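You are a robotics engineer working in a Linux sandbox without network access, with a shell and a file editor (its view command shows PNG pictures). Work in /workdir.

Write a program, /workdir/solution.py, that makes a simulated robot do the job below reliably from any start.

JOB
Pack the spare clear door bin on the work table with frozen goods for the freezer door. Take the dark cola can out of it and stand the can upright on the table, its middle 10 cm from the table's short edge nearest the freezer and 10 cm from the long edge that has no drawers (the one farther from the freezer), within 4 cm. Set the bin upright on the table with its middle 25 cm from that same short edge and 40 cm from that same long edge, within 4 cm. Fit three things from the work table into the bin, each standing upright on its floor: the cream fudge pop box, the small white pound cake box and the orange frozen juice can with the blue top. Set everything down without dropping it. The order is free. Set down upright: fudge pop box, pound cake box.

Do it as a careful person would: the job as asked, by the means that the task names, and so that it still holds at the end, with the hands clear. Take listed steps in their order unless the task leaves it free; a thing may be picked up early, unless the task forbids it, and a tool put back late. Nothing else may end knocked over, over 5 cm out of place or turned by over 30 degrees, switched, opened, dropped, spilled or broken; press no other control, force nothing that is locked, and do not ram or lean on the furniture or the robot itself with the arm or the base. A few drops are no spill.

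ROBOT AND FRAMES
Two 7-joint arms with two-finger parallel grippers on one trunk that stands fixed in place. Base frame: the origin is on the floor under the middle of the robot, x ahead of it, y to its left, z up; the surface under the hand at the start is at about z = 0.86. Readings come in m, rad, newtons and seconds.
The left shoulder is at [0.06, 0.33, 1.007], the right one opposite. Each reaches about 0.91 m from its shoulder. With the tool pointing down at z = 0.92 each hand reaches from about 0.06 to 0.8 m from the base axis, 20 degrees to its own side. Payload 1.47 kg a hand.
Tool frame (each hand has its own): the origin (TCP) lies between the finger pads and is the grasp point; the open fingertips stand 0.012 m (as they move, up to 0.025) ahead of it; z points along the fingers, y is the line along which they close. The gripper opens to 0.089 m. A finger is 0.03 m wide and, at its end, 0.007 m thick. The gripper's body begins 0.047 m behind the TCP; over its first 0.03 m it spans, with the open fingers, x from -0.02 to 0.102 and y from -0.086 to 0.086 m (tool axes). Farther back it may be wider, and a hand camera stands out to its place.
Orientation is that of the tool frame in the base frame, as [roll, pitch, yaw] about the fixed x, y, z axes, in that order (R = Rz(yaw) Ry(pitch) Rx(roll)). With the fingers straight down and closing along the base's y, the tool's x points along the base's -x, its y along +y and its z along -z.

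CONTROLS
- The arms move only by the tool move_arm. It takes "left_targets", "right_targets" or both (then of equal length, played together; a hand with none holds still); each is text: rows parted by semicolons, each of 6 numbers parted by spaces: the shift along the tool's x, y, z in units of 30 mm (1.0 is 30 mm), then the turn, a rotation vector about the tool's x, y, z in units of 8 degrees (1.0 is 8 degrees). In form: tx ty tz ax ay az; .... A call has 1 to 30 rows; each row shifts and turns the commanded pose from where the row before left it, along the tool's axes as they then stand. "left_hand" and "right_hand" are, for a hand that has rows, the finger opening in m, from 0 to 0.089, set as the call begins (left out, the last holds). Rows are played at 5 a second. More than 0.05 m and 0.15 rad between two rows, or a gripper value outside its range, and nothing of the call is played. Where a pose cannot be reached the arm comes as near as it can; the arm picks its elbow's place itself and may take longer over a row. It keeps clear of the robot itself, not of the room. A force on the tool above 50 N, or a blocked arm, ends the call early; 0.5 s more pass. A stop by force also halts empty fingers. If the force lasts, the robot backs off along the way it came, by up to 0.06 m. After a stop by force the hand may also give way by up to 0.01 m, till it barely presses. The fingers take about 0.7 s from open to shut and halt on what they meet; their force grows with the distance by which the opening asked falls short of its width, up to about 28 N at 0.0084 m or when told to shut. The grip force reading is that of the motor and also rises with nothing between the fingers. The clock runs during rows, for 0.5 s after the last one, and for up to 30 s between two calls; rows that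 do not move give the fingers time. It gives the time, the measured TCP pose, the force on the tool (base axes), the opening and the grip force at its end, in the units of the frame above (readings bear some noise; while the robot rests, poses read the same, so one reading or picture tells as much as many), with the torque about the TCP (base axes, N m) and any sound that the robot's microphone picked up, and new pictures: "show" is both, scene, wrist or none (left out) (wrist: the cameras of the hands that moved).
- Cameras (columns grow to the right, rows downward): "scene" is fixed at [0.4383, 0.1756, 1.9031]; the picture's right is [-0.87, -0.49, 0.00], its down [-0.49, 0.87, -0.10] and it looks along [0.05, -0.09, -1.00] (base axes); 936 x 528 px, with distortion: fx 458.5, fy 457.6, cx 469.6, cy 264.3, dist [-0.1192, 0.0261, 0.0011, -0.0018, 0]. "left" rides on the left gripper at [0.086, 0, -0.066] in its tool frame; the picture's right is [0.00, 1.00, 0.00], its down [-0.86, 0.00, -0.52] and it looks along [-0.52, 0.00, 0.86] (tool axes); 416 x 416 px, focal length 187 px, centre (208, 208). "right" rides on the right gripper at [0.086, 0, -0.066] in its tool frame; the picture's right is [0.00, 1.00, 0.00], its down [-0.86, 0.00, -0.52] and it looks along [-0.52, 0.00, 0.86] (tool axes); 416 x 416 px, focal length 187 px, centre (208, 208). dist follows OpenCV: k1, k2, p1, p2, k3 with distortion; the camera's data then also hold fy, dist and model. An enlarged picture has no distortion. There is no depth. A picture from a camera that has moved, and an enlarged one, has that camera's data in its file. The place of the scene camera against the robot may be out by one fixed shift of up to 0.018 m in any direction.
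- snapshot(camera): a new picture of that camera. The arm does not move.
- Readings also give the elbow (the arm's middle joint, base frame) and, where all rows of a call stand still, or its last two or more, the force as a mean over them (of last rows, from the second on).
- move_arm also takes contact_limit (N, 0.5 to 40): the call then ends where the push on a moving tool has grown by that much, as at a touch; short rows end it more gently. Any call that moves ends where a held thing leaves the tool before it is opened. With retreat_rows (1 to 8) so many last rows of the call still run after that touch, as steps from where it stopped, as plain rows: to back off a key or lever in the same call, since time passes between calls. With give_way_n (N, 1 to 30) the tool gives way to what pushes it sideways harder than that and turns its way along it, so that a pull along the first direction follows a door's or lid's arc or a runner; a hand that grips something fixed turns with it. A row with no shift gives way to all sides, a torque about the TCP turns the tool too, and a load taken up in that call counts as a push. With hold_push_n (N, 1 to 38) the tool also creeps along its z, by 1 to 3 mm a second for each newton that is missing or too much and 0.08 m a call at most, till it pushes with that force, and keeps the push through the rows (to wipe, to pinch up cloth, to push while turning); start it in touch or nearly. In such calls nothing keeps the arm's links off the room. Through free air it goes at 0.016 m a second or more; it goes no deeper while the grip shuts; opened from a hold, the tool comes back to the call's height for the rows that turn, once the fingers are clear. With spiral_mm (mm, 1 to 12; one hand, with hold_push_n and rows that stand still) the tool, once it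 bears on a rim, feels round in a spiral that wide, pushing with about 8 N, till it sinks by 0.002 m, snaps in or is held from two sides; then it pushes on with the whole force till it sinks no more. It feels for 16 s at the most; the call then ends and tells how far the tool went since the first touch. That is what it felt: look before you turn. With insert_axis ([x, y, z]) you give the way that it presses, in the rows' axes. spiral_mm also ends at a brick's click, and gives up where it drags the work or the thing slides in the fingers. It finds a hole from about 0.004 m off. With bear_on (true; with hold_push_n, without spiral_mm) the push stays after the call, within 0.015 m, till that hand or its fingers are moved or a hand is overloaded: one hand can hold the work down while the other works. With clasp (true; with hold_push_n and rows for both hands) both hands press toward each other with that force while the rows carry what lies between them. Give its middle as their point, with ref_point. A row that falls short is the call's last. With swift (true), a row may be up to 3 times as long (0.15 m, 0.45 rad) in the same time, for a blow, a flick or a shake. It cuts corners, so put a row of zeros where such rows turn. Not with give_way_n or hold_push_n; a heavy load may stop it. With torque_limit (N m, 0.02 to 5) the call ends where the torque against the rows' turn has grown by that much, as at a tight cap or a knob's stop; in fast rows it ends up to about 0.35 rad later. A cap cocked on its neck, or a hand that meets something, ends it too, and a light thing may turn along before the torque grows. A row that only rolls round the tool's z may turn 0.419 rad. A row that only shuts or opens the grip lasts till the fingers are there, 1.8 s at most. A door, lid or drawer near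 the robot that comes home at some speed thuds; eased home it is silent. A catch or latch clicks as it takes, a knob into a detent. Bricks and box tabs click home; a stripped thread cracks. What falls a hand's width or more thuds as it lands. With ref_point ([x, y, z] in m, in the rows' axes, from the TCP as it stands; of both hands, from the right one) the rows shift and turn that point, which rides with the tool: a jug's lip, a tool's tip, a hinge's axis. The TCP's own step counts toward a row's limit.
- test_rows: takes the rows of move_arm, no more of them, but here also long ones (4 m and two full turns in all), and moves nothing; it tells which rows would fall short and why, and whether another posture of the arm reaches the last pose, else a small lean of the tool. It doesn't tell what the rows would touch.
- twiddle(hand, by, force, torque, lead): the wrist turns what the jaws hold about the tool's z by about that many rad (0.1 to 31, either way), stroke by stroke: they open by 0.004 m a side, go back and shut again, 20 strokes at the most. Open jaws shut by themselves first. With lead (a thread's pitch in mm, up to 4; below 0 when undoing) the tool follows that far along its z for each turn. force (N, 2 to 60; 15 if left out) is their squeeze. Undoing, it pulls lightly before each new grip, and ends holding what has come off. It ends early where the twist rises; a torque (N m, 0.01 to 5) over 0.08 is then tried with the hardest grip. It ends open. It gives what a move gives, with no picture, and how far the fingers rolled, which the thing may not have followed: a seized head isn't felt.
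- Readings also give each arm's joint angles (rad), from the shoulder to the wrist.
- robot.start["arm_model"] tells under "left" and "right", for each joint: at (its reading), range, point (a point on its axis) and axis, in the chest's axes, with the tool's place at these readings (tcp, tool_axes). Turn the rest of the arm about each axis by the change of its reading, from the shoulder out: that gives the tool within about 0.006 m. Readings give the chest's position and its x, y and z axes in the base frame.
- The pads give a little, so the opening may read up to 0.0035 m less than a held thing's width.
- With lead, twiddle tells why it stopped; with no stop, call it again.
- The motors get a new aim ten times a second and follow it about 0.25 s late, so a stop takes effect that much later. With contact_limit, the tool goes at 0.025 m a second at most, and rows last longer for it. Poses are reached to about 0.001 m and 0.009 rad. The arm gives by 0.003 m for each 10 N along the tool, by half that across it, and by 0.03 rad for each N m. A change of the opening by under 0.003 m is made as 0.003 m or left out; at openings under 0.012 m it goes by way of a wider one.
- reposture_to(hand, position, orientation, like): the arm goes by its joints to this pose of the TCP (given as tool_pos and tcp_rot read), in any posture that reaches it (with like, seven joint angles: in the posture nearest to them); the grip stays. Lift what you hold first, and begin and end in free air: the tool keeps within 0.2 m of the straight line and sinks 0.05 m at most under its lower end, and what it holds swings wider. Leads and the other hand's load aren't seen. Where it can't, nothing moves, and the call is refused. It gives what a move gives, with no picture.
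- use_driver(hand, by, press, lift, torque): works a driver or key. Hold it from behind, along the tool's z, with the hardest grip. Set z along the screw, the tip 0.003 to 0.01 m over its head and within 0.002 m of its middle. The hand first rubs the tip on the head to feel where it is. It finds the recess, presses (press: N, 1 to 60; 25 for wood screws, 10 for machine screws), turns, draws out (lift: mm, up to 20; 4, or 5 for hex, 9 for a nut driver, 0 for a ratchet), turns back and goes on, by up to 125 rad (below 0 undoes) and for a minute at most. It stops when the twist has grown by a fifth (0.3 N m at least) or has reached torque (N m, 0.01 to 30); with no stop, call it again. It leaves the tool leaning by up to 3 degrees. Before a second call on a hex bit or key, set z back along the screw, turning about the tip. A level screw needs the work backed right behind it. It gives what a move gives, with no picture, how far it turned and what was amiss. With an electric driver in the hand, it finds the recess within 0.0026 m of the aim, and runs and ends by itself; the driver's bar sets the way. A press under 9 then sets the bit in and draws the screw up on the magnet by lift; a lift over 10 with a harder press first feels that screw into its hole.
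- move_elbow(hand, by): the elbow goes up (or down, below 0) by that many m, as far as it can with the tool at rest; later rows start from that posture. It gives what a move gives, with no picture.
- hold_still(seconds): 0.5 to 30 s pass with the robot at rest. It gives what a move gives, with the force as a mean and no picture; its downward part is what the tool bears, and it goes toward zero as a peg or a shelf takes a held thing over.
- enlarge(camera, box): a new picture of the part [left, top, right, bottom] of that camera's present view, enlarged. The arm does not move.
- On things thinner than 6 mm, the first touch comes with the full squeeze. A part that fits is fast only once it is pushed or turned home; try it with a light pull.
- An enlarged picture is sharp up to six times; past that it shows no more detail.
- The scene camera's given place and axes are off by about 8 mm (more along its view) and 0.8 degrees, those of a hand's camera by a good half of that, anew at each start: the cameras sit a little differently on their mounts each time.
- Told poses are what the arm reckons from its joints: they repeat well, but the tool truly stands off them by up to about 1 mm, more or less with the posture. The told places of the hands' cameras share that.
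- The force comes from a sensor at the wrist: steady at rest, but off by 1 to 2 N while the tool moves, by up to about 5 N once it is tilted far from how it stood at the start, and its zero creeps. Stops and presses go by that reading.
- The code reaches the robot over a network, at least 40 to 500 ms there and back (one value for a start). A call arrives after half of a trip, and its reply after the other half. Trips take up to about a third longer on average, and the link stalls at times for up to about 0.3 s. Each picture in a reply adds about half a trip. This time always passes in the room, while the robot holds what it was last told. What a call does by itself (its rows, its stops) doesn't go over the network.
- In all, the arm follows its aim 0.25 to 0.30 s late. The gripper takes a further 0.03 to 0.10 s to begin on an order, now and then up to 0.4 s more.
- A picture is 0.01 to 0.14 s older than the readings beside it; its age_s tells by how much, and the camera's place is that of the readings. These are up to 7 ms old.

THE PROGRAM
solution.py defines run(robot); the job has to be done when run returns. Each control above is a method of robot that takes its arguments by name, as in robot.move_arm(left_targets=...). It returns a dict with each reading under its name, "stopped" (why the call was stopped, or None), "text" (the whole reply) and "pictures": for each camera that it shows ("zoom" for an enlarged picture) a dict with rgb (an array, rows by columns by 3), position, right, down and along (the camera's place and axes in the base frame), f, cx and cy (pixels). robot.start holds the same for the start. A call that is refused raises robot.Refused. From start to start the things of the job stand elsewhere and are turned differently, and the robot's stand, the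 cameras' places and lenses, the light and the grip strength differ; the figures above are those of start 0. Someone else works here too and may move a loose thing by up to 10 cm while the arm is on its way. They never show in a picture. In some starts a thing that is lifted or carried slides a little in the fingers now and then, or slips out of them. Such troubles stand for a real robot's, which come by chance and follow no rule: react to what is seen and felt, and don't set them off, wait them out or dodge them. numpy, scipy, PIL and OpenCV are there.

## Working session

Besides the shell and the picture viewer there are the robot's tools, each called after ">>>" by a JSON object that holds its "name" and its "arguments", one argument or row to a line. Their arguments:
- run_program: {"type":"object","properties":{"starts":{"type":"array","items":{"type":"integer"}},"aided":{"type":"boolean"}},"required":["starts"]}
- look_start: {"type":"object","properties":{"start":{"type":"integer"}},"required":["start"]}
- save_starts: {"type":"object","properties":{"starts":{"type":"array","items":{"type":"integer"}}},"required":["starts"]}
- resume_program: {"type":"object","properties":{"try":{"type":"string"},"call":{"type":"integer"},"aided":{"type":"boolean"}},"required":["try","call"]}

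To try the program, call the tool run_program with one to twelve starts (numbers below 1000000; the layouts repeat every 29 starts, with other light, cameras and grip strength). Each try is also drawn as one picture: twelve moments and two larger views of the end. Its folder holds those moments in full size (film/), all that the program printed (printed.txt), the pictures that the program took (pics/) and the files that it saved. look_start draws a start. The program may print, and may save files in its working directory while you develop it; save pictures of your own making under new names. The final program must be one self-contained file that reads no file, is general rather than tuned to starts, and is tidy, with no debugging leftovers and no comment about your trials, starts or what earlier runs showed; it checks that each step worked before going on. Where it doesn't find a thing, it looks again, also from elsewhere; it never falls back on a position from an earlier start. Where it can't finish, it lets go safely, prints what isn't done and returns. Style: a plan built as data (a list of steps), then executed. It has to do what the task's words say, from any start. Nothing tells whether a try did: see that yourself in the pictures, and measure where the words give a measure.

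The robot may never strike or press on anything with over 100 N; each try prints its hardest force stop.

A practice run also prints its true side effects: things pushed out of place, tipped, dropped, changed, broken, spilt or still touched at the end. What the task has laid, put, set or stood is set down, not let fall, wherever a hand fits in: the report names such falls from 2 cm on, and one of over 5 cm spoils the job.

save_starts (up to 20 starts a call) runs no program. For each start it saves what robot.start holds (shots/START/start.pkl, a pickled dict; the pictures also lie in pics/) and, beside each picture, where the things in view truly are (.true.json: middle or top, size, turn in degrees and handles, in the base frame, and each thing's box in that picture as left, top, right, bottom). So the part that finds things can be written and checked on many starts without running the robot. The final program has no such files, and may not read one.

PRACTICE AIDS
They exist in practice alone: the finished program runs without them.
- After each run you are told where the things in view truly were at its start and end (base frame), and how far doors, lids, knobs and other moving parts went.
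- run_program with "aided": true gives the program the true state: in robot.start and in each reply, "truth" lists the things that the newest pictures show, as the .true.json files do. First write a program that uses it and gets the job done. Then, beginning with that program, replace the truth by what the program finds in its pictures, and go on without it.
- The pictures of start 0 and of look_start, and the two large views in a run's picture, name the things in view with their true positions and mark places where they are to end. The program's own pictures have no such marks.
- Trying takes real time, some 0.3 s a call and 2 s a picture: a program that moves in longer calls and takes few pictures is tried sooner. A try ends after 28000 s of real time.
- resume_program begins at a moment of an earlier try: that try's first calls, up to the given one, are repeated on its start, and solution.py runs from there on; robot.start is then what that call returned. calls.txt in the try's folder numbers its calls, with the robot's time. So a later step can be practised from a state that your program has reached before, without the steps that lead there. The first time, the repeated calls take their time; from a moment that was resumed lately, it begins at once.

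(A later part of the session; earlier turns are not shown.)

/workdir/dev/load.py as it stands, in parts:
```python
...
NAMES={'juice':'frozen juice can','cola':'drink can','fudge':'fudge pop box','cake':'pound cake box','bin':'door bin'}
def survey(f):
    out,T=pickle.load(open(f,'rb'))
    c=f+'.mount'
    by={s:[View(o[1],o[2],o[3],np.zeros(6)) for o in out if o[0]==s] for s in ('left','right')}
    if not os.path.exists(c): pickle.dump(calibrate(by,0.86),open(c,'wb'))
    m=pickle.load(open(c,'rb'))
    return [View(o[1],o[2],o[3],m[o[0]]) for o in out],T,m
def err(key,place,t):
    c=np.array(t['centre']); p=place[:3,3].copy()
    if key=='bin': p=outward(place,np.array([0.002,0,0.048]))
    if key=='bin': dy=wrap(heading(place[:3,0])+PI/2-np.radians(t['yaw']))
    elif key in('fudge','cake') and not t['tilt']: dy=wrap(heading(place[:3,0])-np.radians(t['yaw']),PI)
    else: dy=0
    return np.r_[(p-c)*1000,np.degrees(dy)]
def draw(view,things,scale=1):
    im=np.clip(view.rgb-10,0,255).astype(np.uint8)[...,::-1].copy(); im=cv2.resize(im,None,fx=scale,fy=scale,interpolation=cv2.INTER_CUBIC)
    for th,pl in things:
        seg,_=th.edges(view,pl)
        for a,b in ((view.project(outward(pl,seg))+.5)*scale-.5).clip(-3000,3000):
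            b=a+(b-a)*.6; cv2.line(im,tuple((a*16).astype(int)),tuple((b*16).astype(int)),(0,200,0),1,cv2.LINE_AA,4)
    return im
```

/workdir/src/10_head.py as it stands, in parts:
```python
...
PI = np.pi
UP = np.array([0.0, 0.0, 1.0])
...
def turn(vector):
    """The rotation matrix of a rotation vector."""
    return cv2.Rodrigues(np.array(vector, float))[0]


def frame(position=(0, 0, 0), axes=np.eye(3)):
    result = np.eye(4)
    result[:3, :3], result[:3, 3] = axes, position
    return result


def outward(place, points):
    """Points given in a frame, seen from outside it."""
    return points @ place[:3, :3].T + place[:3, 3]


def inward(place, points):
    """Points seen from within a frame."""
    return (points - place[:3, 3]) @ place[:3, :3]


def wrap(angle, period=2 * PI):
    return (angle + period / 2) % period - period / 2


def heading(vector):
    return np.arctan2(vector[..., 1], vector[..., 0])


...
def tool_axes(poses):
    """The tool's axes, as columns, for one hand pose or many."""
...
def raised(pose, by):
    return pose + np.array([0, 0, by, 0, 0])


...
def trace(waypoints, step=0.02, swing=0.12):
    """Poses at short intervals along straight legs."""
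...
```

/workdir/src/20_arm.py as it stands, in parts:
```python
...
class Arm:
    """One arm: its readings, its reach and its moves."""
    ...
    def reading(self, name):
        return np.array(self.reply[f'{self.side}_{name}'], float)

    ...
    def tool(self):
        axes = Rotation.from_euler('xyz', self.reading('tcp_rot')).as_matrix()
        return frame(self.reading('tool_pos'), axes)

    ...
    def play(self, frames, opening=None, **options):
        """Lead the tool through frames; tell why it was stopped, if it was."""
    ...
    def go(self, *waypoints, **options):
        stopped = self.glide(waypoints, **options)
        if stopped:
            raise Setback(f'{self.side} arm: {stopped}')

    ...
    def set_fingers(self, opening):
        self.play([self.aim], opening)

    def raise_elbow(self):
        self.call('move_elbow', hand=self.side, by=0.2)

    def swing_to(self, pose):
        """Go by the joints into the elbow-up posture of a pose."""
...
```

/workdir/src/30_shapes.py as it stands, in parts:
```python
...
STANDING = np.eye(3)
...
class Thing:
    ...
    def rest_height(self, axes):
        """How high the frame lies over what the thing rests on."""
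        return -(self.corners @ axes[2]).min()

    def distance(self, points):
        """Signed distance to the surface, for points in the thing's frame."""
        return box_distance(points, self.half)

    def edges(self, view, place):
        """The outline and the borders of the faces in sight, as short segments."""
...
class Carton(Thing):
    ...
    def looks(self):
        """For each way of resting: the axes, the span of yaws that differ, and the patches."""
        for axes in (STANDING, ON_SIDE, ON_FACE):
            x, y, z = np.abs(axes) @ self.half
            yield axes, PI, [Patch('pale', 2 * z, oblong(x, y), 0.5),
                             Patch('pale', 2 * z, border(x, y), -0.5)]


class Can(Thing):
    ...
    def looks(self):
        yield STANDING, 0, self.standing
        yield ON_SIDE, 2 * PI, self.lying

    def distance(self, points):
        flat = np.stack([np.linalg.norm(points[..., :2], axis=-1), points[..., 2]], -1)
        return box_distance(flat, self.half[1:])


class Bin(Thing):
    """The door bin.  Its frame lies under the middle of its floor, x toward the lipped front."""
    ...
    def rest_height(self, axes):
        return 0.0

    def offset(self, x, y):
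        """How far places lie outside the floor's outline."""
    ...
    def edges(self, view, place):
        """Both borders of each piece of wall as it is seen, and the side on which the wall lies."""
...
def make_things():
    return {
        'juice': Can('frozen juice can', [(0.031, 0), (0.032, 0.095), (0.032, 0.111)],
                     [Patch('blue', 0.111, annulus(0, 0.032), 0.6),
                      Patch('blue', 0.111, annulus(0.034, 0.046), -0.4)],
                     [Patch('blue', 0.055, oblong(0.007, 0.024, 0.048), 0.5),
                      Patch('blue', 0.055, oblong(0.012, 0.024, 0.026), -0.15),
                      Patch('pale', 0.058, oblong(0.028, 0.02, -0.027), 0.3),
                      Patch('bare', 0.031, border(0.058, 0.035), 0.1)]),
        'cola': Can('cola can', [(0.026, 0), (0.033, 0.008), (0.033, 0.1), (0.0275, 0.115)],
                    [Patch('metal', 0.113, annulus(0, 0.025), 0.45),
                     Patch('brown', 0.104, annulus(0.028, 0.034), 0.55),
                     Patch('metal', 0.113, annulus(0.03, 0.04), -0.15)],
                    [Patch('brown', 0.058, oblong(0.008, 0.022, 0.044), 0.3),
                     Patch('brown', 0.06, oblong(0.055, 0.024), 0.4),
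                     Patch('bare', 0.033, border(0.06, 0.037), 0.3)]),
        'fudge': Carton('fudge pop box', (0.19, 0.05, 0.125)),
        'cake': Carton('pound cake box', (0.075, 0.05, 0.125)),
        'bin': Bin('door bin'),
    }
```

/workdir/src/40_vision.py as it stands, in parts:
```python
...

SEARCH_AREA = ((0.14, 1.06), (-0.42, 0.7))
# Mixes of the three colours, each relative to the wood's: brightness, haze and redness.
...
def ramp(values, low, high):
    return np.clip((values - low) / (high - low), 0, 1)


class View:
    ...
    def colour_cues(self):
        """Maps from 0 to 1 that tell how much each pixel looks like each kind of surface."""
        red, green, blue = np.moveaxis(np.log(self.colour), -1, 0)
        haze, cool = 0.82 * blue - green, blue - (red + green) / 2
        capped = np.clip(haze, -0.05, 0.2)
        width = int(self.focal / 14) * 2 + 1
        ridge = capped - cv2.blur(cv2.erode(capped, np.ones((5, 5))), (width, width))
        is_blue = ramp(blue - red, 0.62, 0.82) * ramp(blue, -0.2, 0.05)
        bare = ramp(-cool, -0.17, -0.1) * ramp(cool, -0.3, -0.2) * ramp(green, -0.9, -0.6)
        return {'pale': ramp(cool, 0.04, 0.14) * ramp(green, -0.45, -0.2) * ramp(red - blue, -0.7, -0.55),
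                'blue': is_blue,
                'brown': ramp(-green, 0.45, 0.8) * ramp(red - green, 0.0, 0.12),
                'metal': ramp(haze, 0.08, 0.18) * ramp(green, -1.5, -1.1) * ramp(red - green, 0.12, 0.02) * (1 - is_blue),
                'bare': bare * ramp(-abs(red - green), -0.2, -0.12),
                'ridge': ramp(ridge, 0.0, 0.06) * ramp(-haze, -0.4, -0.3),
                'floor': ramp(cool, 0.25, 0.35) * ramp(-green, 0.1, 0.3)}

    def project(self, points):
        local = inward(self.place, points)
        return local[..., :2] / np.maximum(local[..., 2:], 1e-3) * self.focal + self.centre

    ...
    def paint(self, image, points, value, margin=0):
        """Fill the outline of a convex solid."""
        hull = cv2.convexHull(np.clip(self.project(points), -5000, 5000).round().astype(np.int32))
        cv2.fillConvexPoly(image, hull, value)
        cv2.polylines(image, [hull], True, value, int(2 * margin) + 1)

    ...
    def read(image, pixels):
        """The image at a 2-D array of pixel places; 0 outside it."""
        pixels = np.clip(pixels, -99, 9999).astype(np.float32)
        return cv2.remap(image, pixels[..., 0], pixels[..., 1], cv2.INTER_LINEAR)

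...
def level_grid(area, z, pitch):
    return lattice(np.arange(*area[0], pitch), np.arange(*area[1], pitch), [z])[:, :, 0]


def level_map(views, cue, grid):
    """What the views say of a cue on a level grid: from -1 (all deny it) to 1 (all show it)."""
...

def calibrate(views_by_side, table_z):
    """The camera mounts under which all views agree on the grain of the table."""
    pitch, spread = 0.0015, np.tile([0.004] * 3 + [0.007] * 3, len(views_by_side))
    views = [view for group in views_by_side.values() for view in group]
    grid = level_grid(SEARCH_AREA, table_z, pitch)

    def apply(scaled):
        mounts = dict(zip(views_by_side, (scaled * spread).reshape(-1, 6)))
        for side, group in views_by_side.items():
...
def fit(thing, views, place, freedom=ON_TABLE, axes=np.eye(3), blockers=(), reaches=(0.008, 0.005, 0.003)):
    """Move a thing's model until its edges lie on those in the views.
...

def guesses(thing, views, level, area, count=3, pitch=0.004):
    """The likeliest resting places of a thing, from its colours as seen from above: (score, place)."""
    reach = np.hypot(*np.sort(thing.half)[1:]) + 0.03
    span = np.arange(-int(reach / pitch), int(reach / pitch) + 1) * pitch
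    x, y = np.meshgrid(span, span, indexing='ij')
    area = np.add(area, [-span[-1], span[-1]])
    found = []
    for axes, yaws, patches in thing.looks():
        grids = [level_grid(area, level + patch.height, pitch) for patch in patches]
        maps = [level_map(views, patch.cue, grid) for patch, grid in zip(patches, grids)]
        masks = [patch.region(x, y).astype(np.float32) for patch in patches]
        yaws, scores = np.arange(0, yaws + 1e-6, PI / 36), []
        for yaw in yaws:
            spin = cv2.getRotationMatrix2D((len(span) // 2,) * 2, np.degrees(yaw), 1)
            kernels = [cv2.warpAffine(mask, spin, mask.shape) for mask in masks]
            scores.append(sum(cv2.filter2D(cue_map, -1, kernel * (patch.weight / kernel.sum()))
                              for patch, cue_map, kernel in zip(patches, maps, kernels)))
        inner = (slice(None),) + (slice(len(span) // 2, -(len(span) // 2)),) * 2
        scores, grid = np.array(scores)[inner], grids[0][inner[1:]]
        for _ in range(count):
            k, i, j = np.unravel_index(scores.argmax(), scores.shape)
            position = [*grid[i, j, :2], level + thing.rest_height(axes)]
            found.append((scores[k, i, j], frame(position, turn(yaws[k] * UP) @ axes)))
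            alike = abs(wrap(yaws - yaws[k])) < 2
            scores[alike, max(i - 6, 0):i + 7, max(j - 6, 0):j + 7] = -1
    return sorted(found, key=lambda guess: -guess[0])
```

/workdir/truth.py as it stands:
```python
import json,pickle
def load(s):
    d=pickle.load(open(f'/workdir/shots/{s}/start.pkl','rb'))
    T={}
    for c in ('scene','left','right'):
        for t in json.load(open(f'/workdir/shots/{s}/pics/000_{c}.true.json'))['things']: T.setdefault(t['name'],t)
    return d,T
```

View /tmp/a.png

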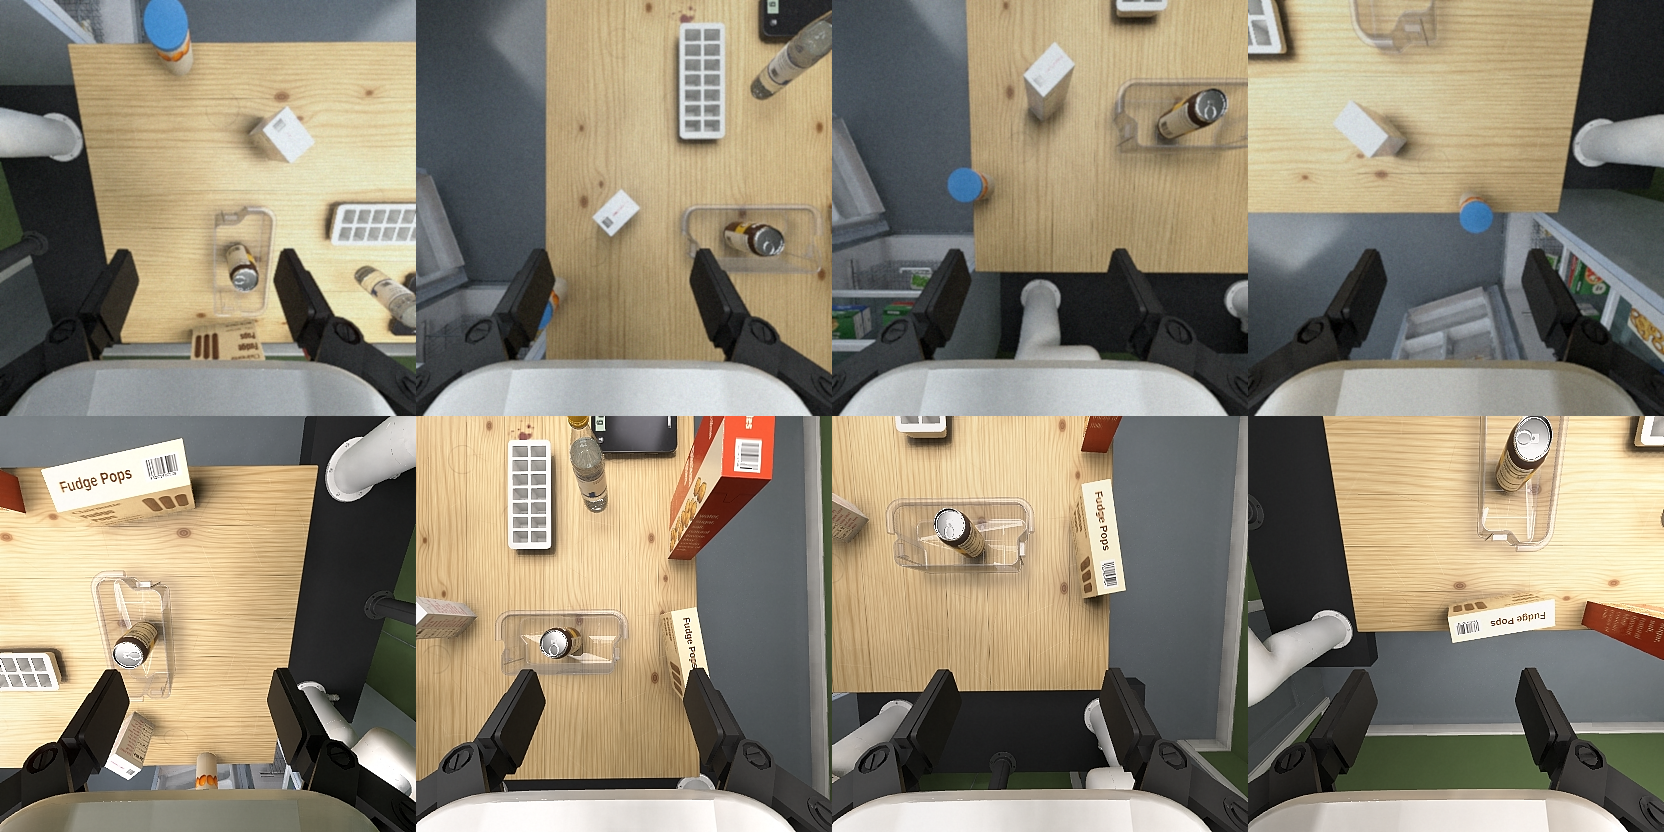

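```bash
cd /workdir && cat > /tmp/v.py <<'E'
exec(open('/workdir/dev/load.py').read())
rows=[]
for f in sorted(glob.glob('runs/*/survey.pkl'))[:5]:
    V,T,m=survey(f)
    t=T['drink can']; c=np.array(t['centre'])
    th=make_things()['cola']; pl=frame(c)
    tiles=[]
    for v in [V[i] for i in (0,1,2,4,5,6,7)]:
        im=draw(v,[(th,pl)],4); p=(v.project(c+[0,0,0.03])*4).astype(int)
        im=cv2.copyMakeBorder(im,400,400,400,400,cv2.BORDER_CONSTANT); p=np.clip(p+400,130,2300)
        tiles.append(im[p[1]-120:p[1]+120,p[0]-120:p[0]+120])
    rows.append(np.hstack(tiles))
    print(f,fit(th,V,pl)[1:],err('cola',fit(th,V,pl)[0],t))
    for g in guesses(th,V,0.863,SEARCH_AREA): print('   %.2f'%g[0],(g[1][:3,3]-c)*1000,g[1][2,2].round())
cv2.imwrite('/tmp/a.png',np.vstack(rows))
E
python /tmp/v.py
```

```text
runs/009_start0/survey.pkl (np.float32(0.66280276), 349) [-0.8 -1.4  0.   0. ]
   0.64 [ 216. -291.  -25.] 0.0
   0.64 [ 228. -295.  -25.] 0.0
   0.51 [ 188. -275.  -25.] 0.0
   0.33 [ 0.   1.  -0.5] 1.0
   0.21 [ 360.  -391.    -0.5] 1.0
   0.15 [ 296.  -359.    -0.5] 1.0
runs/010_start1/survey.pkl (np.float32(0.5867248), 260) [-1.7  0.2  0.   0. ]
   0.64 [ 279. -308.  -25.] 0.0
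   0.63 [ 291. -312.  -25.] 0.0
   0.62 [ 307. -316.  -25.] 0.0
   0.30 [-1.   0.  -0.5] 1.0
   0.24 [ 319.  -320.    -0.5] 1.0
   0.23 [ 283.  -308.    -0.5] 1.0
runs/010_start10/survey.pkl (np.float32(0.580748), 286) [-1.4  0.3  0.   0. ]
   0.76 [ 232. -295.  -25.] 0.0
   0.75 [ 216. -291.  -25.] 0.0
   0.67 [ 244. -295.  -25.] 0.0
   0.34 [ 0.   1.  -0.5] 1.0
   0.24 [ 292.  -303.    -0.5] 1.0
   0.18 [ 264.  -299.    -0.5] 1.0
runs/010_start16/survey.pkl (np.float32(0.59586877), 275) [-2.3  0.3  0.   0. ]
   0.71 [ 246. -296.  -25.] 0.0
   0.71 [ 246. -296.  -25.] 0.0
   0.68 [ 274. -304.  -25.] 0.0
   0.35 [-2.   0.  -0.5] 1.0
   0.23 [ 278.  -304.    -0.5] 1.0
   0.23 [ 306.  -312.    -0.5] 1.0
runs/010_start2/survey.pkl (np.float32(0.64407116), 299) [-1.3 -0.4  0.   0. ]
   0.76 [ 226. -290.  -25.] 0.0
   0.76 [ 222. -290.  -25.] 0.0
   0.67 [ 254. -302.  -25.] 0.0
   0.44 [-2.   2.  -0.5] 1.0
   0.23 [ 322.  -346.    -0.5] 1.0
   0.22 [ 294.  -330.    -0.5] 1.0
```

View /tmp/a.png

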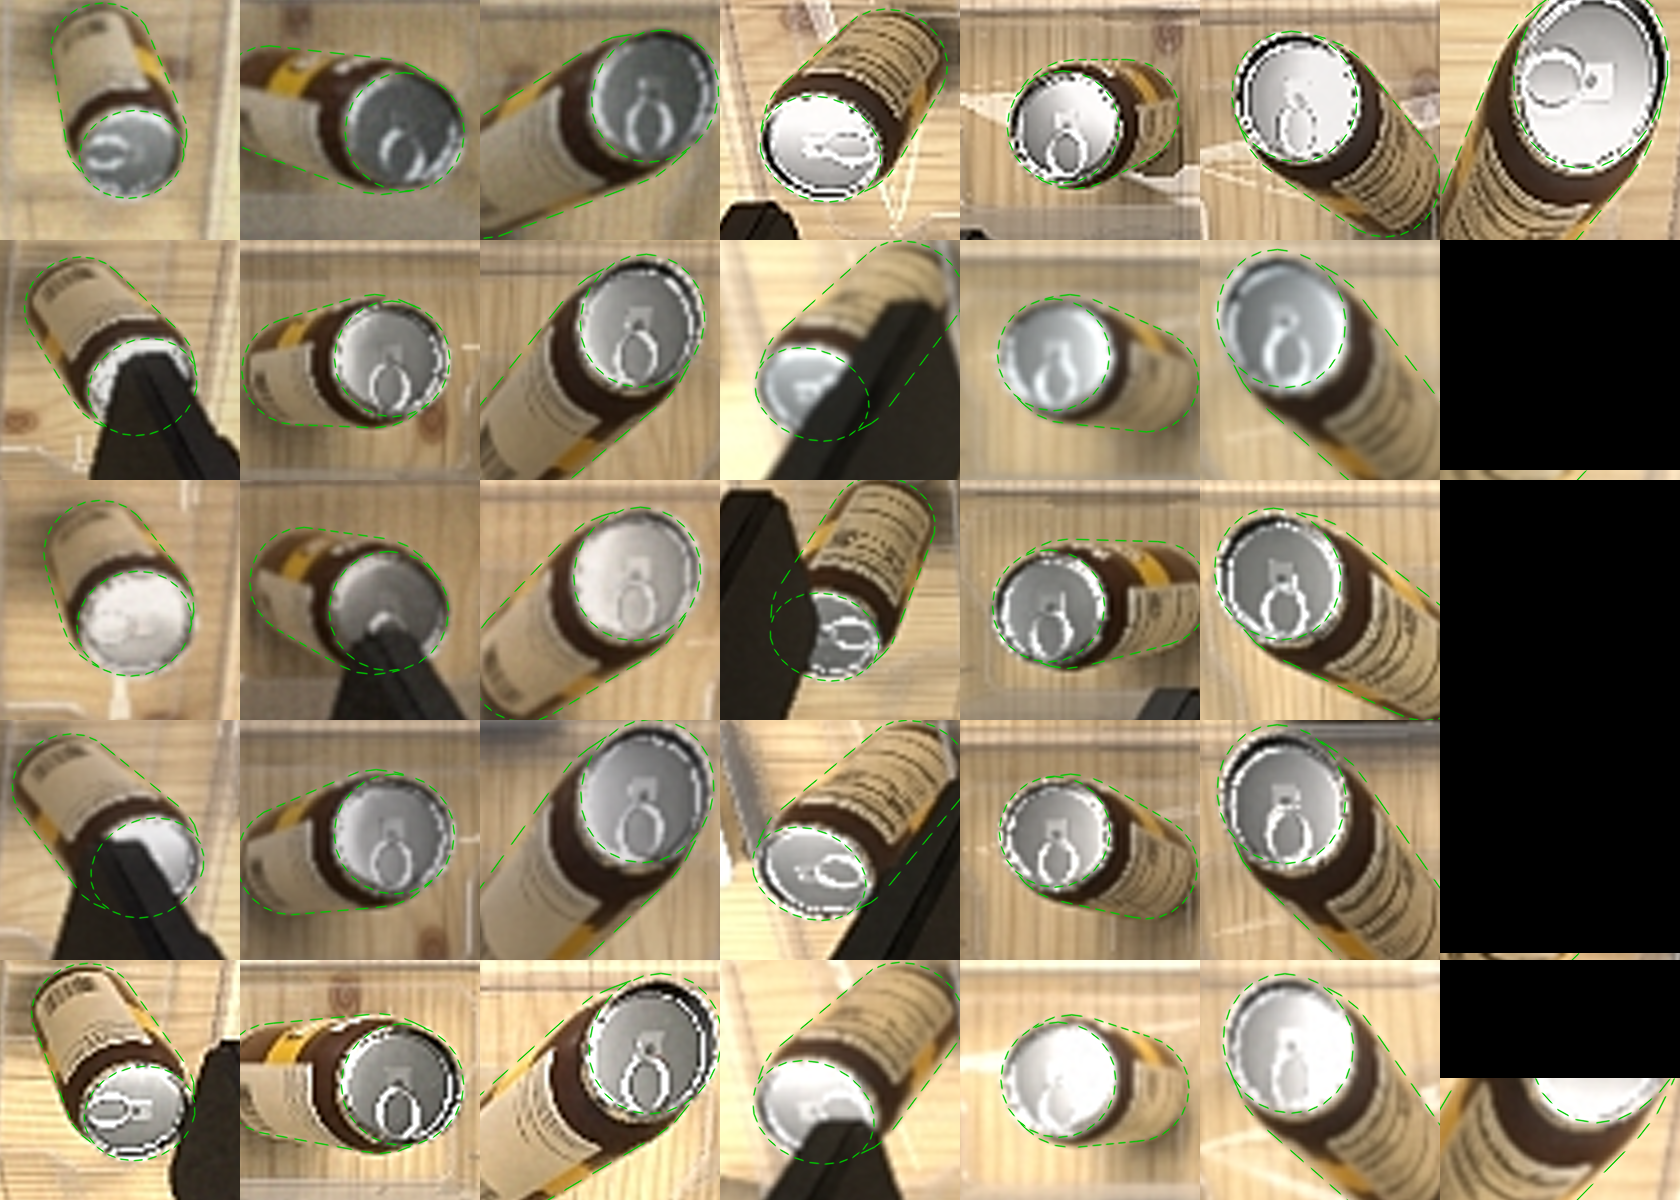

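```bash
cd /workdir && python - <<'E'
import re
s=open('src/40_vision.py').read()
s=s.replace("""ramp(-green, 0.45, 0.8) * ramp(red - green, 0.0, 0.12),""","""ramp(-green, 0.45, 0.8) * ramp(red - green, 0.0, 0.12) * ramp(green - red, -0.65, -0.5),""")
s=s.replace("yaws, scores = np.arange(0, yaws + 1e-6, PI / 36), []","period, yaws, scores = max(yaws, 1), np.arange(0, max(yaws - 0.01, 0.01), PI / 36), []")
s=s.replace("alike = abs(wrap(yaws - yaws[k])) < 2","alike = abs(wrap(yaws - yaws[k], period)) < 0.3 * period")
open('src/40_vision.py','w').write(s)
s=open('src/30_shapes.py').read()
s=s.replace("[(0.026, 0), (0.033, 0.008), (0.033, 0.1), (0.0275, 0.115)]","[(0.026, 0), (0.0325, 0.008), (0.0325, 0.095), (0.0275, 0.115)]")
open('src/30_shapes.py','w').write(s)
E
cat > /tmp/t.py <<'E'
exec(open('/workdir/dev/load.py').read())
for f in sorted(glob.glob('runs/*/survey.pkl')):
    V,T,m=survey(f); print(f[5:16])
    for k in sys.argv[1:]:
        th=make_things()[k]
        G=guesses(th,V,0.863 if k=='cola' else 0.86,SEARCH_AREA,count=4)
        R=[]
        for g in G:
            pl,sup,n=fit(th,V,g[1]); e=err(k,pl,T[NAMES[k]])
            near=min((np.linalg.norm(np.array(t['centre'])[:2]-pl[:2,3]),nm) for nm,t in T.items() if 'centre' in t)[1]
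            R.append((g[0]*sup,g[0],sup,n,'OK' if abs(e).max()<6 else near[:5]+'%d'%np.abs(pl[2,:3]).argmax()))
        R.sort(reverse=True)
        print('  ',k,' | '.join('%.2f %.2f %.2f %d %s'%r for r in R[:5]))
E
python /tmp/t.py cola cake
```

```text
009_start0/
   cola 0.25 0.33 0.75 356 OK | 0.04 0.18 0.20 180 chick0 | 0.02 0.06 0.32 143 chick0 | 0.02 0.06 0.28 174 chick0 | 0.01 0.06 0.16 132 chick0
   cake 0.56 0.71 0.79 147 fudge2 | 0.50 0.60 0.82 198 OK | 0.30 0.69 0.44 175 fudge2 | 0.21 0.76 0.28 61 chick2 | 0.18 0.55 0.34 176 fudge1
010_start1/
   cola 0.19 0.30 0.63 264 OK | 0.15 0.50 0.31 96 lid0 | 0.14 0.45 0.31 57 lid0 | 0.14 0.52 0.26 69 lid0 | 0.12 0.54 0.21 77 lid0
   cake 0.59 0.71 0.83 154 OK | 0.38 0.57 0.67 186 fudge2 | 0.29 0.67 0.43 133 fudge2 | 0.23 0.48 0.48 46 pound0 | 0.17 0.52 0.33 43 pound0
010_start10
   cola 0.22 0.34 0.65 291 OK | 0.16 0.53 0.31 141 chick0 | 0.13 0.56 0.23 97 chick0 | 0.11 0.49 0.23 176 chick0 | 0.09 0.56 0.16 95 chick0
   cake 0.46 0.65 0.70 171 OK | 0.27 0.61 0.44 163 fudge2 | 0.22 0.45 0.50 172 pound0 | 0.19 0.46 0.42 38 froze0 | 0.17 0.53 0.31 102 lid1
010_start16
   cola 0.24 0.35 0.70 281 OK | 0.12 0.39 0.32 55 lid0 | 0.12 0.40 0.30 66 lid0 | 0.11 0.33 0.33 71 lid0 | 0.10 0.33 0.31 44 lid0
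   cake 0.56 0.67 0.85 170 OK | 0.53 0.72 0.73 144 fudge2 | 0.35 0.71 0.50 135 fudge2 | 0.25 0.59 0.43 135 fudge2 | 0.21 0.44 0.48 23 froze0
010_start2/
   cola 0.32 0.44 0.72 306 OK | 0.16 0.48 0.33 97 chick0 | 0.13 0.39 0.33 90 chick0 | 0.10 0.38 0.27 121 chick0 | 0.09 0.33 0.28 79 chick0
   cake 0.37 0.70 0.52 132 fudge2 | 0.20 0.50 0.41 146 fudge2 | 0.20 0.55 0.36 185 fudge2 | 0.14 0.54 0.27 114 fudge1 | 0.12 0.44 0.27 150 fudge0
010_start26
   cola 0.24 0.36 0.67 270 OK | 0.18 0.51 0.36 64 fudge0 | 0.16 0.46 0.36 55 fudge0 | 0.15 0.53 0.28 84 fudge0 | 0.12 0.45 0.26 69 fudge0
   cake 0.56 0.67 0.84 197 OK | 0.44 0.61 0.73 177 fudge2 | 0.13 0.46 0.29 195 fudge1 | 0.13 0.51 0.25 177 pound2 | 0.13 0.58 0.22 91 fudge1
010_start4/
   cola 0.25 0.35 0.72 341 OK | 0.04 0.15 0.28 140 chick0 | 0.04 0.18 0.24 197 chick0 | 0.03 0.10 0.29 175 chick0 | 0.02 0.14 0.17 208 chick0
   cake 0.58 0.72 0.81 181 OK | 0.46 0.70 0.66 208 fudge2 | 0.29 0.56 0.52 199 fudge2 | 0.24 0.50 0.47 190 pound0 | 0.23 0.49 0.47 167 pound0
010_start5/
   cola 0.21 0.33 0.63 288 OK | 0.05 0.15 0.32 141 fudge0 | 0.03 0.15 0.20 175 fudge0 | 0.03 0.19 0.15 57 fudge2 | 0.02 0.07 0.35 60 fudge2
   cake 0.45 0.53 0.85 81 OK | 0.42 0.57 0.74 226 fudge2 | 0.35 0.71 0.49 182 fudge2 | 0.20 0.52 0.39 197 fudge2 | 0.19 0.46 0.42 67 froze0
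010_start6/
   cola 0.21 0.32 0.65 345 OK | 0.05 0.17 0.28 140 chick0 | 0.04 0.23 0.19 196 chick0 | 0.03 0.13 0.22 185 chick0 | 0.02 0.12 0.21 119 chick0
   cake 0.44 0.67 0.65 188 fudge2 | 0.43 0.65 0.66 164 OK | 0.31 0.59 0.53 200 fudge2 | 0.22 0.74 0.29 58 chick2 | 0.21 0.47 0.43 50 froze0
010_start7/
   cola 0.25 0.35 0.72 298 OK | 0.12 0.48 0.25 182 chick0 | 0.11 0.41 0.27 173 chick0 | 0.09 0.43 0.20 201 chick0 | 0.07 0.32 0.22 89 chick0
   cake 0.41 0.69 0.60 168 fudge2 | 0.40 0.66 0.61 202 fudge2 | 0.30 0.44 0.67 33 froze0 | 0.29 0.60 0.49 146 fudge2 | 0.23 0.77 0.30 60 chick2
```

```bash
cd /workdir && cat > dev/e5.py <<'E'
def run(robot):
    np.set_printoptions(suppress=True,precision=1)
    arms={s:Arm(robot,s) for s in ('left','right')}
    T={t['name']:t for t in robot.start['truth']}
    for s,a in arms.items():
        a.raise_elbow()
        p=a.aim.copy(); p[0,3]=max(p[0,3],0.38); p[2,3]=1.2
        a.play([a.aim+(p-a.aim)*k/5 for k in range(1,6)])
        a.swing_to(np.array([.40,a.outside*.36,1.22,PI,0]))
    a=arms['right']
    def see(tag):
        for t in a.reply['truth']: T[t['name']]=t
        b,c=T['door bin'],T['drink can']
        print(tag,'can-bin',(np.array(c['centre'])-b['centre'])*1000,'yaw',b['yaw'],'tilt',c['tilt'],'can-tcp',(np.array(c['centre'])-a.tool[:3,3])*1000,'F',a.reading('ft_force'))
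    c=np.array(T['drink can']['centre'])
    a.go(np.array([c[0],c[1],1.07,PI,0]),show='wrist'); see('hover')
    c=np.array(T['drink can']['centre'])
    g=np.array([c[0],c[1],0.972,PI,0]); a.go(raised(g,.08),g); a.set_fingers(0)
    g=raised(g,.004)
    def mv(dx,dy,dz,tag):
        a.go(g+[dx,dy,dz,0,0],step=0.006,show='wrist'); see(tag)
    mv(0,0,0,'lift')
    mv(-.04,0,0,'back'); mv(.04,0,0,'front')
    mv(.04,0,.055,'up'); mv(.06,0,.055,'front55'); mv(-.02,0,.055,'back55');  mv(-.02,0,.08,'up'); mv(-.04,0,.08,'back80')
    mv(-.01,0,.08,'mid'); mv(-.01,0,0,'down')
    mv(-.01,-.1,0,'right'); mv(.03,-.1,0,'rightfront'); mv(.03,-.13,0,'right2')
E
cat src/10_head.py src/20_arm.py dev/e5.py > solution.py; python - <<'E'
from truth import *
d,T=load(0)
for k,t in T.items(): print(k,{a:b for a,b in t.items() if a not in('name','box')})
E
```

```text
drink can {'centre': [0.56, 0.031, 0.921], 'size': [0.066, 0.066, 0.115], 'yaw': 90.0, 'tilt': 0, 'foot_top_z': [0.863, 0.978]}
work table {'top': [0.9, 0.1, 0.86], 'size': [0.76, 1.36], 'yaw': 90.0}
door bin {'centre': [0.562, 0.031, 0.908], 'size': [0.296, 0.138, 0.096], 'yaw': 90.0, 'tilt': 0, 'foot_top_z': [0.86, 0.956]}
fudge pop box {'centre': [0.531, -0.24, 0.922], 'size': [0.19, 0.05, 0.125], 'yaw': -170.0, 'tilt': 0, 'foot_top_z': [0.86, 0.985]}
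spare door bin {'top': [0.56, 0.031, 0.863], 'size': [0.224, 0.116], 'yaw': 90.0}
pound cake box {'centre': [0.614, 0.316, 0.922], 'size': [0.075, 0.05, 0.125], 'yaw': 134.0, 'tilt': 0, 'foot_top_z': [0.86, 0.985]}
frozen juice can {'centre': [0.42, 0.473, 0.915], 'size': [0.064, 0.064, 0.111], 'yaw': -178.0, 'tilt': 0, 'foot_top_z': [0.86, 0.971]}
```

>>> {"name": "run_program", "arguments": {
  "starts": [0],
  "aided": true
}}

```text
start 0: the program ran to its end; ended at 54 s after 22 calls; force stops 0; side effects: can is still touched; picture: runs/011_start0/film.png
truly, at the start (base frame, m): drink can middle [0.56, 0.031, 0.921], turned 90.0 degrees; work table top [0.9, 0.1, 0.86], turned 90.0 degrees; door bin middle [0.562, 0.031, 0.908], turned 90.0 degrees; fudge pop box middle [0.531, -0.24, 0.922], turned -170.0 degrees; spare door bin top [0.56, 0.031, 0.863], turned 90.0 degrees; pound cake box middle [0.614, 0.316, 0.922], turned 134.0 degrees; frozen juice can middle [0.42, 0.473, 0.915], turned -178.0 degrees
truly, at the end (base frame, m): drink can middle [0.591, -0.1, 0.925], turned 90.0 degrees; work table top [0.9, 0.1, 0.86], turned 90.0 degrees; door bin middle [0.567, -0.003, 0.908], turned 90.0 degrees; fudge pop box middle [0.531, -0.24, 0.922], turned -170.0 degrees; spare door bin top [0.564, -0.003, 0.863], turned 90.0 degrees; pound cake box middle [0.614, 0.316, 0.922], turned 134.0 degrees; frozen juice can middle [0.42, 0.473, 0.915], turned -178.0 degrees; chicken bite box middle [0.84, -0.259, 0.995], turned 176.0 degrees; water bottle middle [0.92, -0.04, 0.966], turned 90.0 degrees; lid middle [0.92, -0.04, 1.07], turned 90.0 degrees; ice cube tray middle [0.92, 0.12, 0.876], turned -180.0 degrees
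hover can-bin [-2.  0. 13.] yaw 90.0 tilt 0 can-tcp [  -0.3    0.1 -149. ] F [ 0.7 -0.1  0.7]
lift can-bin [-2. -1. 15.] yaw 90.0 tilt 0 can-tcp [ -0.2  -0.8 -51.2] F [ 0.2 -0.3 -3.6]
back can-bin [-33.  -1.  17.] yaw 90.0 tilt 0 can-tcp [ -0.4  -0.3 -51.1] F [ 1.2 -0.3 -3.3]
front can-bin [24. -1. 17.] yaw 90.0 tilt 0 can-tcp [  0.   -0.6 -51.1] F [-0.5 -0.1 -3.4]
up can-bin [24.  0. 72.] yaw 90.0 tilt 0 can-tcp [ -0.6   0.2 -51.1] F [ 0.4 -0.2 -3.3]
front55 can-bin [27. -1. 72.] yaw 89.0 tilt 3 can-tcp [ -2.2  -0.5 -50.5] F [-0.3 -0.2 -2.9]
back55 can-bin [-33.  -1.  72.] yaw 89.0 tilt 0 can-tcp [ -0.5   0.1 -51.1] F [ 0.8  0.1 -3.2]
up can-bin [-33.  -1.  97.] yaw 89.0 tilt 0 can-tcp [ -0.6   0.  -50.7] F [ 0.2 -0.2 -3.4]
back80 can-bin [-36.   0.  97.] yaw 88.0 tilt 3 can-tcp [  1.7   0.1 -51.1] F [ 1.9 -0.7 -1.9]
mid can-bin [-6. -1. 97.] yaw 88.0 tilt 2 can-tcp [  1.4  -0.5 -50.9] F [ 0.1 -0.2 -3.2]
down can-bin [-6. -1. 17.] yaw 88.0 tilt 2 can-tcp [  1.7  -0.3 -50.6] F [ 0.1 -0.2 -3.4]
right can-bin [ -2. -86.  17.] yaw 87.0 tilt 2 can-tcp [  1.3  -0.2 -50.4] F [ 0.4  0.3 -3.7]
rightfront can-bin [ 25. -84.  17.] yaw 91.0 tilt 0 can-tcp [ -0.4   0.2 -50.8] F [ 0.   0.  -3.3]
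right2 can-bin [ 24. -97.  17.] yaw 90.0 tilt 0 can-tcp [  0.1   0.1 -51. ] F [-0.3  1.  -2.9]
```

```bash
cd /workdir && python - <<'E'
s=open('src/40_vision.py').read()
a=s.index('def guesses(')
s=s[:a]+'''def guesses(thing, views, area, vacant, count=3, pitch=0.004):
    """The likeliest resting places of a thing, from its colours as seen from above: (score, place).

    vacant tells at which points of the table the thing may rest.
    """
    reach = int((np.hypot(*np.sort(thing.half)[1:]) + 0.03) / pitch)
    x, y = np.mgrid[-reach:reach + 1, -reach:reach + 1] * pitch
    area, inner = np.add(area, [-reach * pitch, reach * pitch]), (slice(reach, -reach),) * 2
    ground = level_grid(area, TABLE_Z, pitch)[inner]
    allowed, found = vacant(ground), []
    for axes, period, patches in thing.looks():
        maps = [level_map(views, patch.cue, level_grid(area, TABLE_Z + patch.height, pitch))
                for patch in patches]
        masks = [patch.region(x, y).astype(np.float32) for patch in patches]
        yaws, scores = np.arange(0, period - 0.01, PI / 36), []
        for yaw in yaws:
            spin = cv2.getRotationMatrix2D((reach, reach), np.degrees(yaw), 1)
            kernels = [cv2.warpAffine(mask, spin, mask.shape) for mask in masks]
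            scores.append(sum(cv2.filter2D(cue_map, -1, kernel * (patch.weight / kernel.sum()))[inner]
                              for patch, cue_map, kernel in zip(patches, maps, kernels)))
        scores = np.where(allowed, scores, -1)
        for _ in range(count):
            k, i, j = np.unravel_index(scores.argmax(), scores.shape)
            position = ground[i, j] + thing.rest_height(axes) * UP
            found.append((scores[k, i, j], frame(position, turn(yaws[k] * UP) @ axes)))
            alike = abs(wrap(yaws - yaws[k], period)) < 0.3 * period
            scores[alike, max(i - 6, 0):i + 7, max(j - 6, 0):j + 7] = -1
    return [guess for guess in found if guess[0] > 0.05]
'''
s=s.replace("SEARCH_AREA = ((0.14, 1.06), (-0.42, 0.7))","TABLE_Z = 0.86\nSEARCH_AREA = ((0.14, 1.1), (-0.46, 0.72))")
s=s.replace("def calibrate(views_by_side, table_z):","def calibrate(views_by_side):").replace("table_z","TABLE_Z")
s=s.replace("""        return {'pale':""","""        floor = ramp(cool, 0.25, 0.35) * ramp(-green, 0.1, 0.3) * (1 - is_blue)
        bare *= ramp(-abs(red - green), -0.2, -0.12)
        return {'pale':""")
s=s.replace("""                'bare': bare * ramp(-abs(red - green), -0.2, -0.12),
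""","""                'bare': bare,
""").replace("""                'floor': ramp(cool, 0.25, 0.35) * ramp(-green, 0.1, 0.3)}""","""                'empty': np.maximum(bare, floor)}""")
open('src/40_vision.py','w').write(s)
s=open('src/30_shapes.py').read()
s=s.replace("yield STANDING, 0, self.standing","yield STANDING, 0.05, self.standing")
open('src/30_shapes.py','w').write(s)
s=open('dev/load.py').read()
s=s.replace("calibrate(by,0.86)","calibrate(by)")
open('dev/load.py','w').write(s)
E
cat > src/50_bench.py <<'E'


# --------------------------------------------------------------------- bench

class Relief:
    """A height map of the table and what stands on it, to tell how much room a move leaves."""
    PITCH = 0.002
    MARGINS = (0.002, 0.004, 0.008, 0.014, 0.022)
    CORNER = np.array(SEARCH_AREA)[:, 0]

    def __init__(self, ground, solids):
        heights = np.zeros_like(ground)
        for solid in sorted(solids, key=lambda points: points[:, 2].max()):
            cells = ((solid[:, :2] - self.CORNER) / self.PITCH)[:, ::-1]
            cv2.fillConvexPoly(heights, cv2.convexHull(cells.round().astype(np.int32)), solid[:, 2].max())
        heights, self.grown = np.maximum(heights, ground), []
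        for margin in self.MARGINS:
            disc = cv2.getStructuringElement(cv2.MORPH_ELLIPSE, (2 * round(margin / self.PITCH) + 1,) * 2)
            self.grown.append(cv2.dilate(heights, disc) + margin)

    def room(self, points):
        """The widest of the margins that all points keep."""
        points = points.reshape(-1, 3)
        cells = ((points[:, :2] - self.CORNER) / self.PITCH).round().astype(int)
        cells = np.ravel_multi_index(cells.T, self.grown[0].shape, mode='clip')
        for margin, heights in zip(self.MARGINS[::-1], self.grown[::-1]):
            close = points[:, 2] <= heights.take(cells)
            if not close.any():
                return margin
            points, cells = points[close], cells[close]
        return 0.0

    def room_along(self, waypoints, points):
        """The room left by points that ride with the tool."""
        poses = trace(waypoints, 0.015, 0.1)
        return self.room(points @ tool_axes(poses).transpose(0, 2, 1) + poses[:, None, :3])


class Bench:
    """What is known of the table and the things on it."""

    def __init__(self):
        self.things = make_things()
        self.bin = self.things['bin']
        self.corner = self.width = self.ground = None

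    def others(self, thing):
        return [other for other in self.things.values() if other is not thing and other.place is not None]

    def opaque(self, but=None):
        return [other for other in self.others(but) if other is not self.bin]

    def find_table(self, views, pitch=0.003):
        """Find the near corner on the side away from the freezer, and the table's width."""
        best = 0
        for yaw in np.linspace(-0.12, 0.12, 17):
            axes = turn(yaw * UP)
            grid = level_grid(SEARCH_AREA, TABLE_Z, pitch)
            wood = level_map(views, 'bare', grid @ axes.T)
            onward, leftward = (ndimage.gaussian_filter1d(wood.mean(axis), 1.5, order=1) for axis in (1, 0))
            sharpness = onward.max() + leftward.max() - leftward.min()
            if sharpness > best:
                best, self.corner = sharpness, frame(axes @ grid[onward.argmax(), leftward.argmax()], axes)
                self.width = (leftward.argmin() - leftward.argmax()) * pitch

    def inland(self, points):
        """How far points lie inside the table's edges."""
        x, y, _ = np.moveaxis(inward(self.corner, points), -1, 0)
        return np.minimum(x, np.minimum(y, self.width - y))

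    def in_bin(self, position):
        return self.bin.place is not None and self.bin.offset(*inward(self.bin.place, position)[:2]) < 0

    def settled(self, thing, place):
        """A place, brought to rest on the table or on the bin's floor."""
        level = TABLE_Z + Bin.FLOOR * (thing is not self.bin and self.in_bin(place[:3, 3]))
        return frame([*place[:2, 3], level + thing.rest_height(place[:3, :3])], place[:3, :3])

    def locate(self, thing, views, within=None):
        """Look for a thing, within a distance of its last place or anywhere; tell whether it was found."""
        solids = self.opaque(thing)

        def vacant(points):
            free = self.inland(points) > 0
            for other in solids if thing is not self.bin else ():
                free &= other.distance(inward(other.place, points + 0.03 * UP)) > 0.015
            return free

        area = SEARCH_AREA if within is None else thing.place[:2, 3:] + [-within, within]
        candidates = guesses(thing, views, area, vacant)
        top = max([score for score, _ in candidates], default=1)
        places = [place for score, place in candidates if score > 0.45 * top]
        best, found = thing.least_support, None
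        for place in places if thing.place is None else [thing.place] + places:
            place, support, count = fit(thing, views, self.settled(thing, place), blockers=solids)
            merit = support * count / (count + 8)
            if merit > best:
                best, found = merit + 0.02, place
        if found is not None:
            thing.place = found
        return found is not None

    def map_clutter(self, views, pitch=0.008):
        """Chart the heights of everything else, by carving away the space that the views see through."""
        masks = [view.open_view.copy() for view in views]
        for view, mask in zip(views, masks):
            for thing in self.others(None):
                view.paint(mask, outward(thing.place, thing.corners), 0, margin=3)
        ground = level_grid(SEARCH_AREA, TABLE_Z, pitch)
        heights, gaps = np.full(ground.shape[:2], TABLE_Z, np.float32), 3 * (self.inland(ground) < 0.01)
        for z in np.arange(0.005, 0.32, 0.015):
            pixels = [view.project(ground + z * UP) for view in views]
            weights = [view.read(mask, at) for view, mask, at in zip(views, masks, pixels)]
            empty = sum(view.read(view.cues['empty'], at) * w for view, at, w in zip(views, pixels, weights))
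            solid = (empty < 0.25 * sum(weights)) & (sum(weights) > 0.9)
            gaps = gaps + ~solid
            heights[solid & (gaps < 3)] = TABLE_Z + z + 0.015
        heights = cv2.morphologyEx(heights, cv2.MORPH_OPEN, np.ones((3, 3)))
        x, y, _ = np.moveaxis(inward(self.corner, ground), -1, 0)
        heights[(x < -0.02) & (y > self.width + 0.02)] = FREEZER_HEIGHT
        self.ground = ndimage.zoom(heights, pitch / Relief.PITCH, order=0)
E
sed -i 's/^class Relief:/FREEZER_HEIGHT = 2.0\n\n\nclass Relief:/' src/50_bench.py
cat > /tmp/t.py <<'E'
exec(open('/workdir/dev/load.py').read())
ims=[]
for f in sorted(glob.glob('runs/*/survey.pkl')):
    V,T,m=survey(f); b=Bench(); t0=time.time(); b.find_table(V); t1=time.time()
    top=np.array(T['work table']['top']) if 'work table' in T else np.zeros(3)
    s='%s tab %s w %.3f yaw %.3f'%(f[9:16],(b.corner[:2,3]-top[:2]+[.7,.4])*1000,b.width,heading(b.corner[:3,0]))
    for k in ('bin','juice','cola','fudge','cake'):
        th=b.things[k]; ok=b.locate(th,V)
        s+=' | %s %s'%(k[0],abs(err(k,th.place,T[NAMES[k]])).max().round(1) if ok else 'NO')
    t2=time.time(); b.map_clutter(V)
    print(s,'%.1f %.1f %.1f'%(t1-t0,t2-t1,time.time()-t2))
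    im=cv2.applyColorMap(np.clip((b.ground-.86)/.32*255,0,255).astype(np.uint8),cv2.COLORMAP_TURBO)
    for n,t in T.items():
        if 'centre' in t:
            c=(np.array(t['centre'][:2])-Relief.CORNER)/.002
            cv2.polylines(im,[cv2.boxPoints(((c[1],c[0]),(t['size'][1]/.002,t['size'][0]/.002),-t['yaw'])).astype(np.int32)],True,(255,255,255),1)
    ims.append(cv2.resize(im[::-1,::-1],None,fx=.6,fy=.6,interpolation=cv2.INTER_AREA))
cv2.imwrite('/tmp/a.png',np.vstack([np.hstack(ims[:5]),np.hstack(ims[5:])]))
E
python /tmp/t.py
```

```text
start0/ tab [ 0. -1.] w 0.798 yaw 0.000 | b 0.5 | j 1.4 | c 1.1 | f 0.8 | c 0.6 0.9 8.0 0.1
start1/ tab [0. 2.] w 0.798 yaw 0.000 | b 1.6 | j 0.7 | c 1.2 | f 0.7 | c 0.6 1.1 8.4 0.1
start10 tab [ 0. -1.] w 0.801 yaw 0.000 | b 0.7 | j 0.6 | c 1.8 | f 2.5 | c 1.5 1.0 8.2 0.1
start16 tab [0. 2.] w 0.795 yaw 0.000 | b 2.1 | j 0.7 | c 1.7 | f 1.9 | c 0.8 1.0 8.3 0.1
start2/ tab [1. 2.] w 0.795 yaw 0.000 | b 1.4 | j 1.0 | c 1.0 | f 1.2 | c 1.3 1.0 8.2 0.1
start26 tab [1. 2.] w 0.798 yaw 0.000 | b 0.4 | j 0.8 | c 0.5 | f 0.5 | c 0.7 1.0 8.5 0.1
start4/ tab [ 3. -1.] w 0.801 yaw 0.000 | b 0.7 | j 1.4 | c 1.5 | f 0.8 | c 2.1 1.0 8.3 0.1
start5/ tab [1. 0.] w 0.801 yaw 0.000 | b 0.9 | j 0.8 | c 1.4 | f 0.6 | c 1.6 0.9 7.3 0.1
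start6/ tab [3. 2.] w 0.795 yaw 0.000 | b 1.2 | j 1.0 | c 0.5 | f 2.0 | c 1.1 0.9 7.4 0.1
start7/ tab [ 0. -1.] w 0.801 yaw 0.000 | b 0.2 | j 0.5 | c 0.5 | f 0.7 | c 1.1 1.0 8.4 0.1
```

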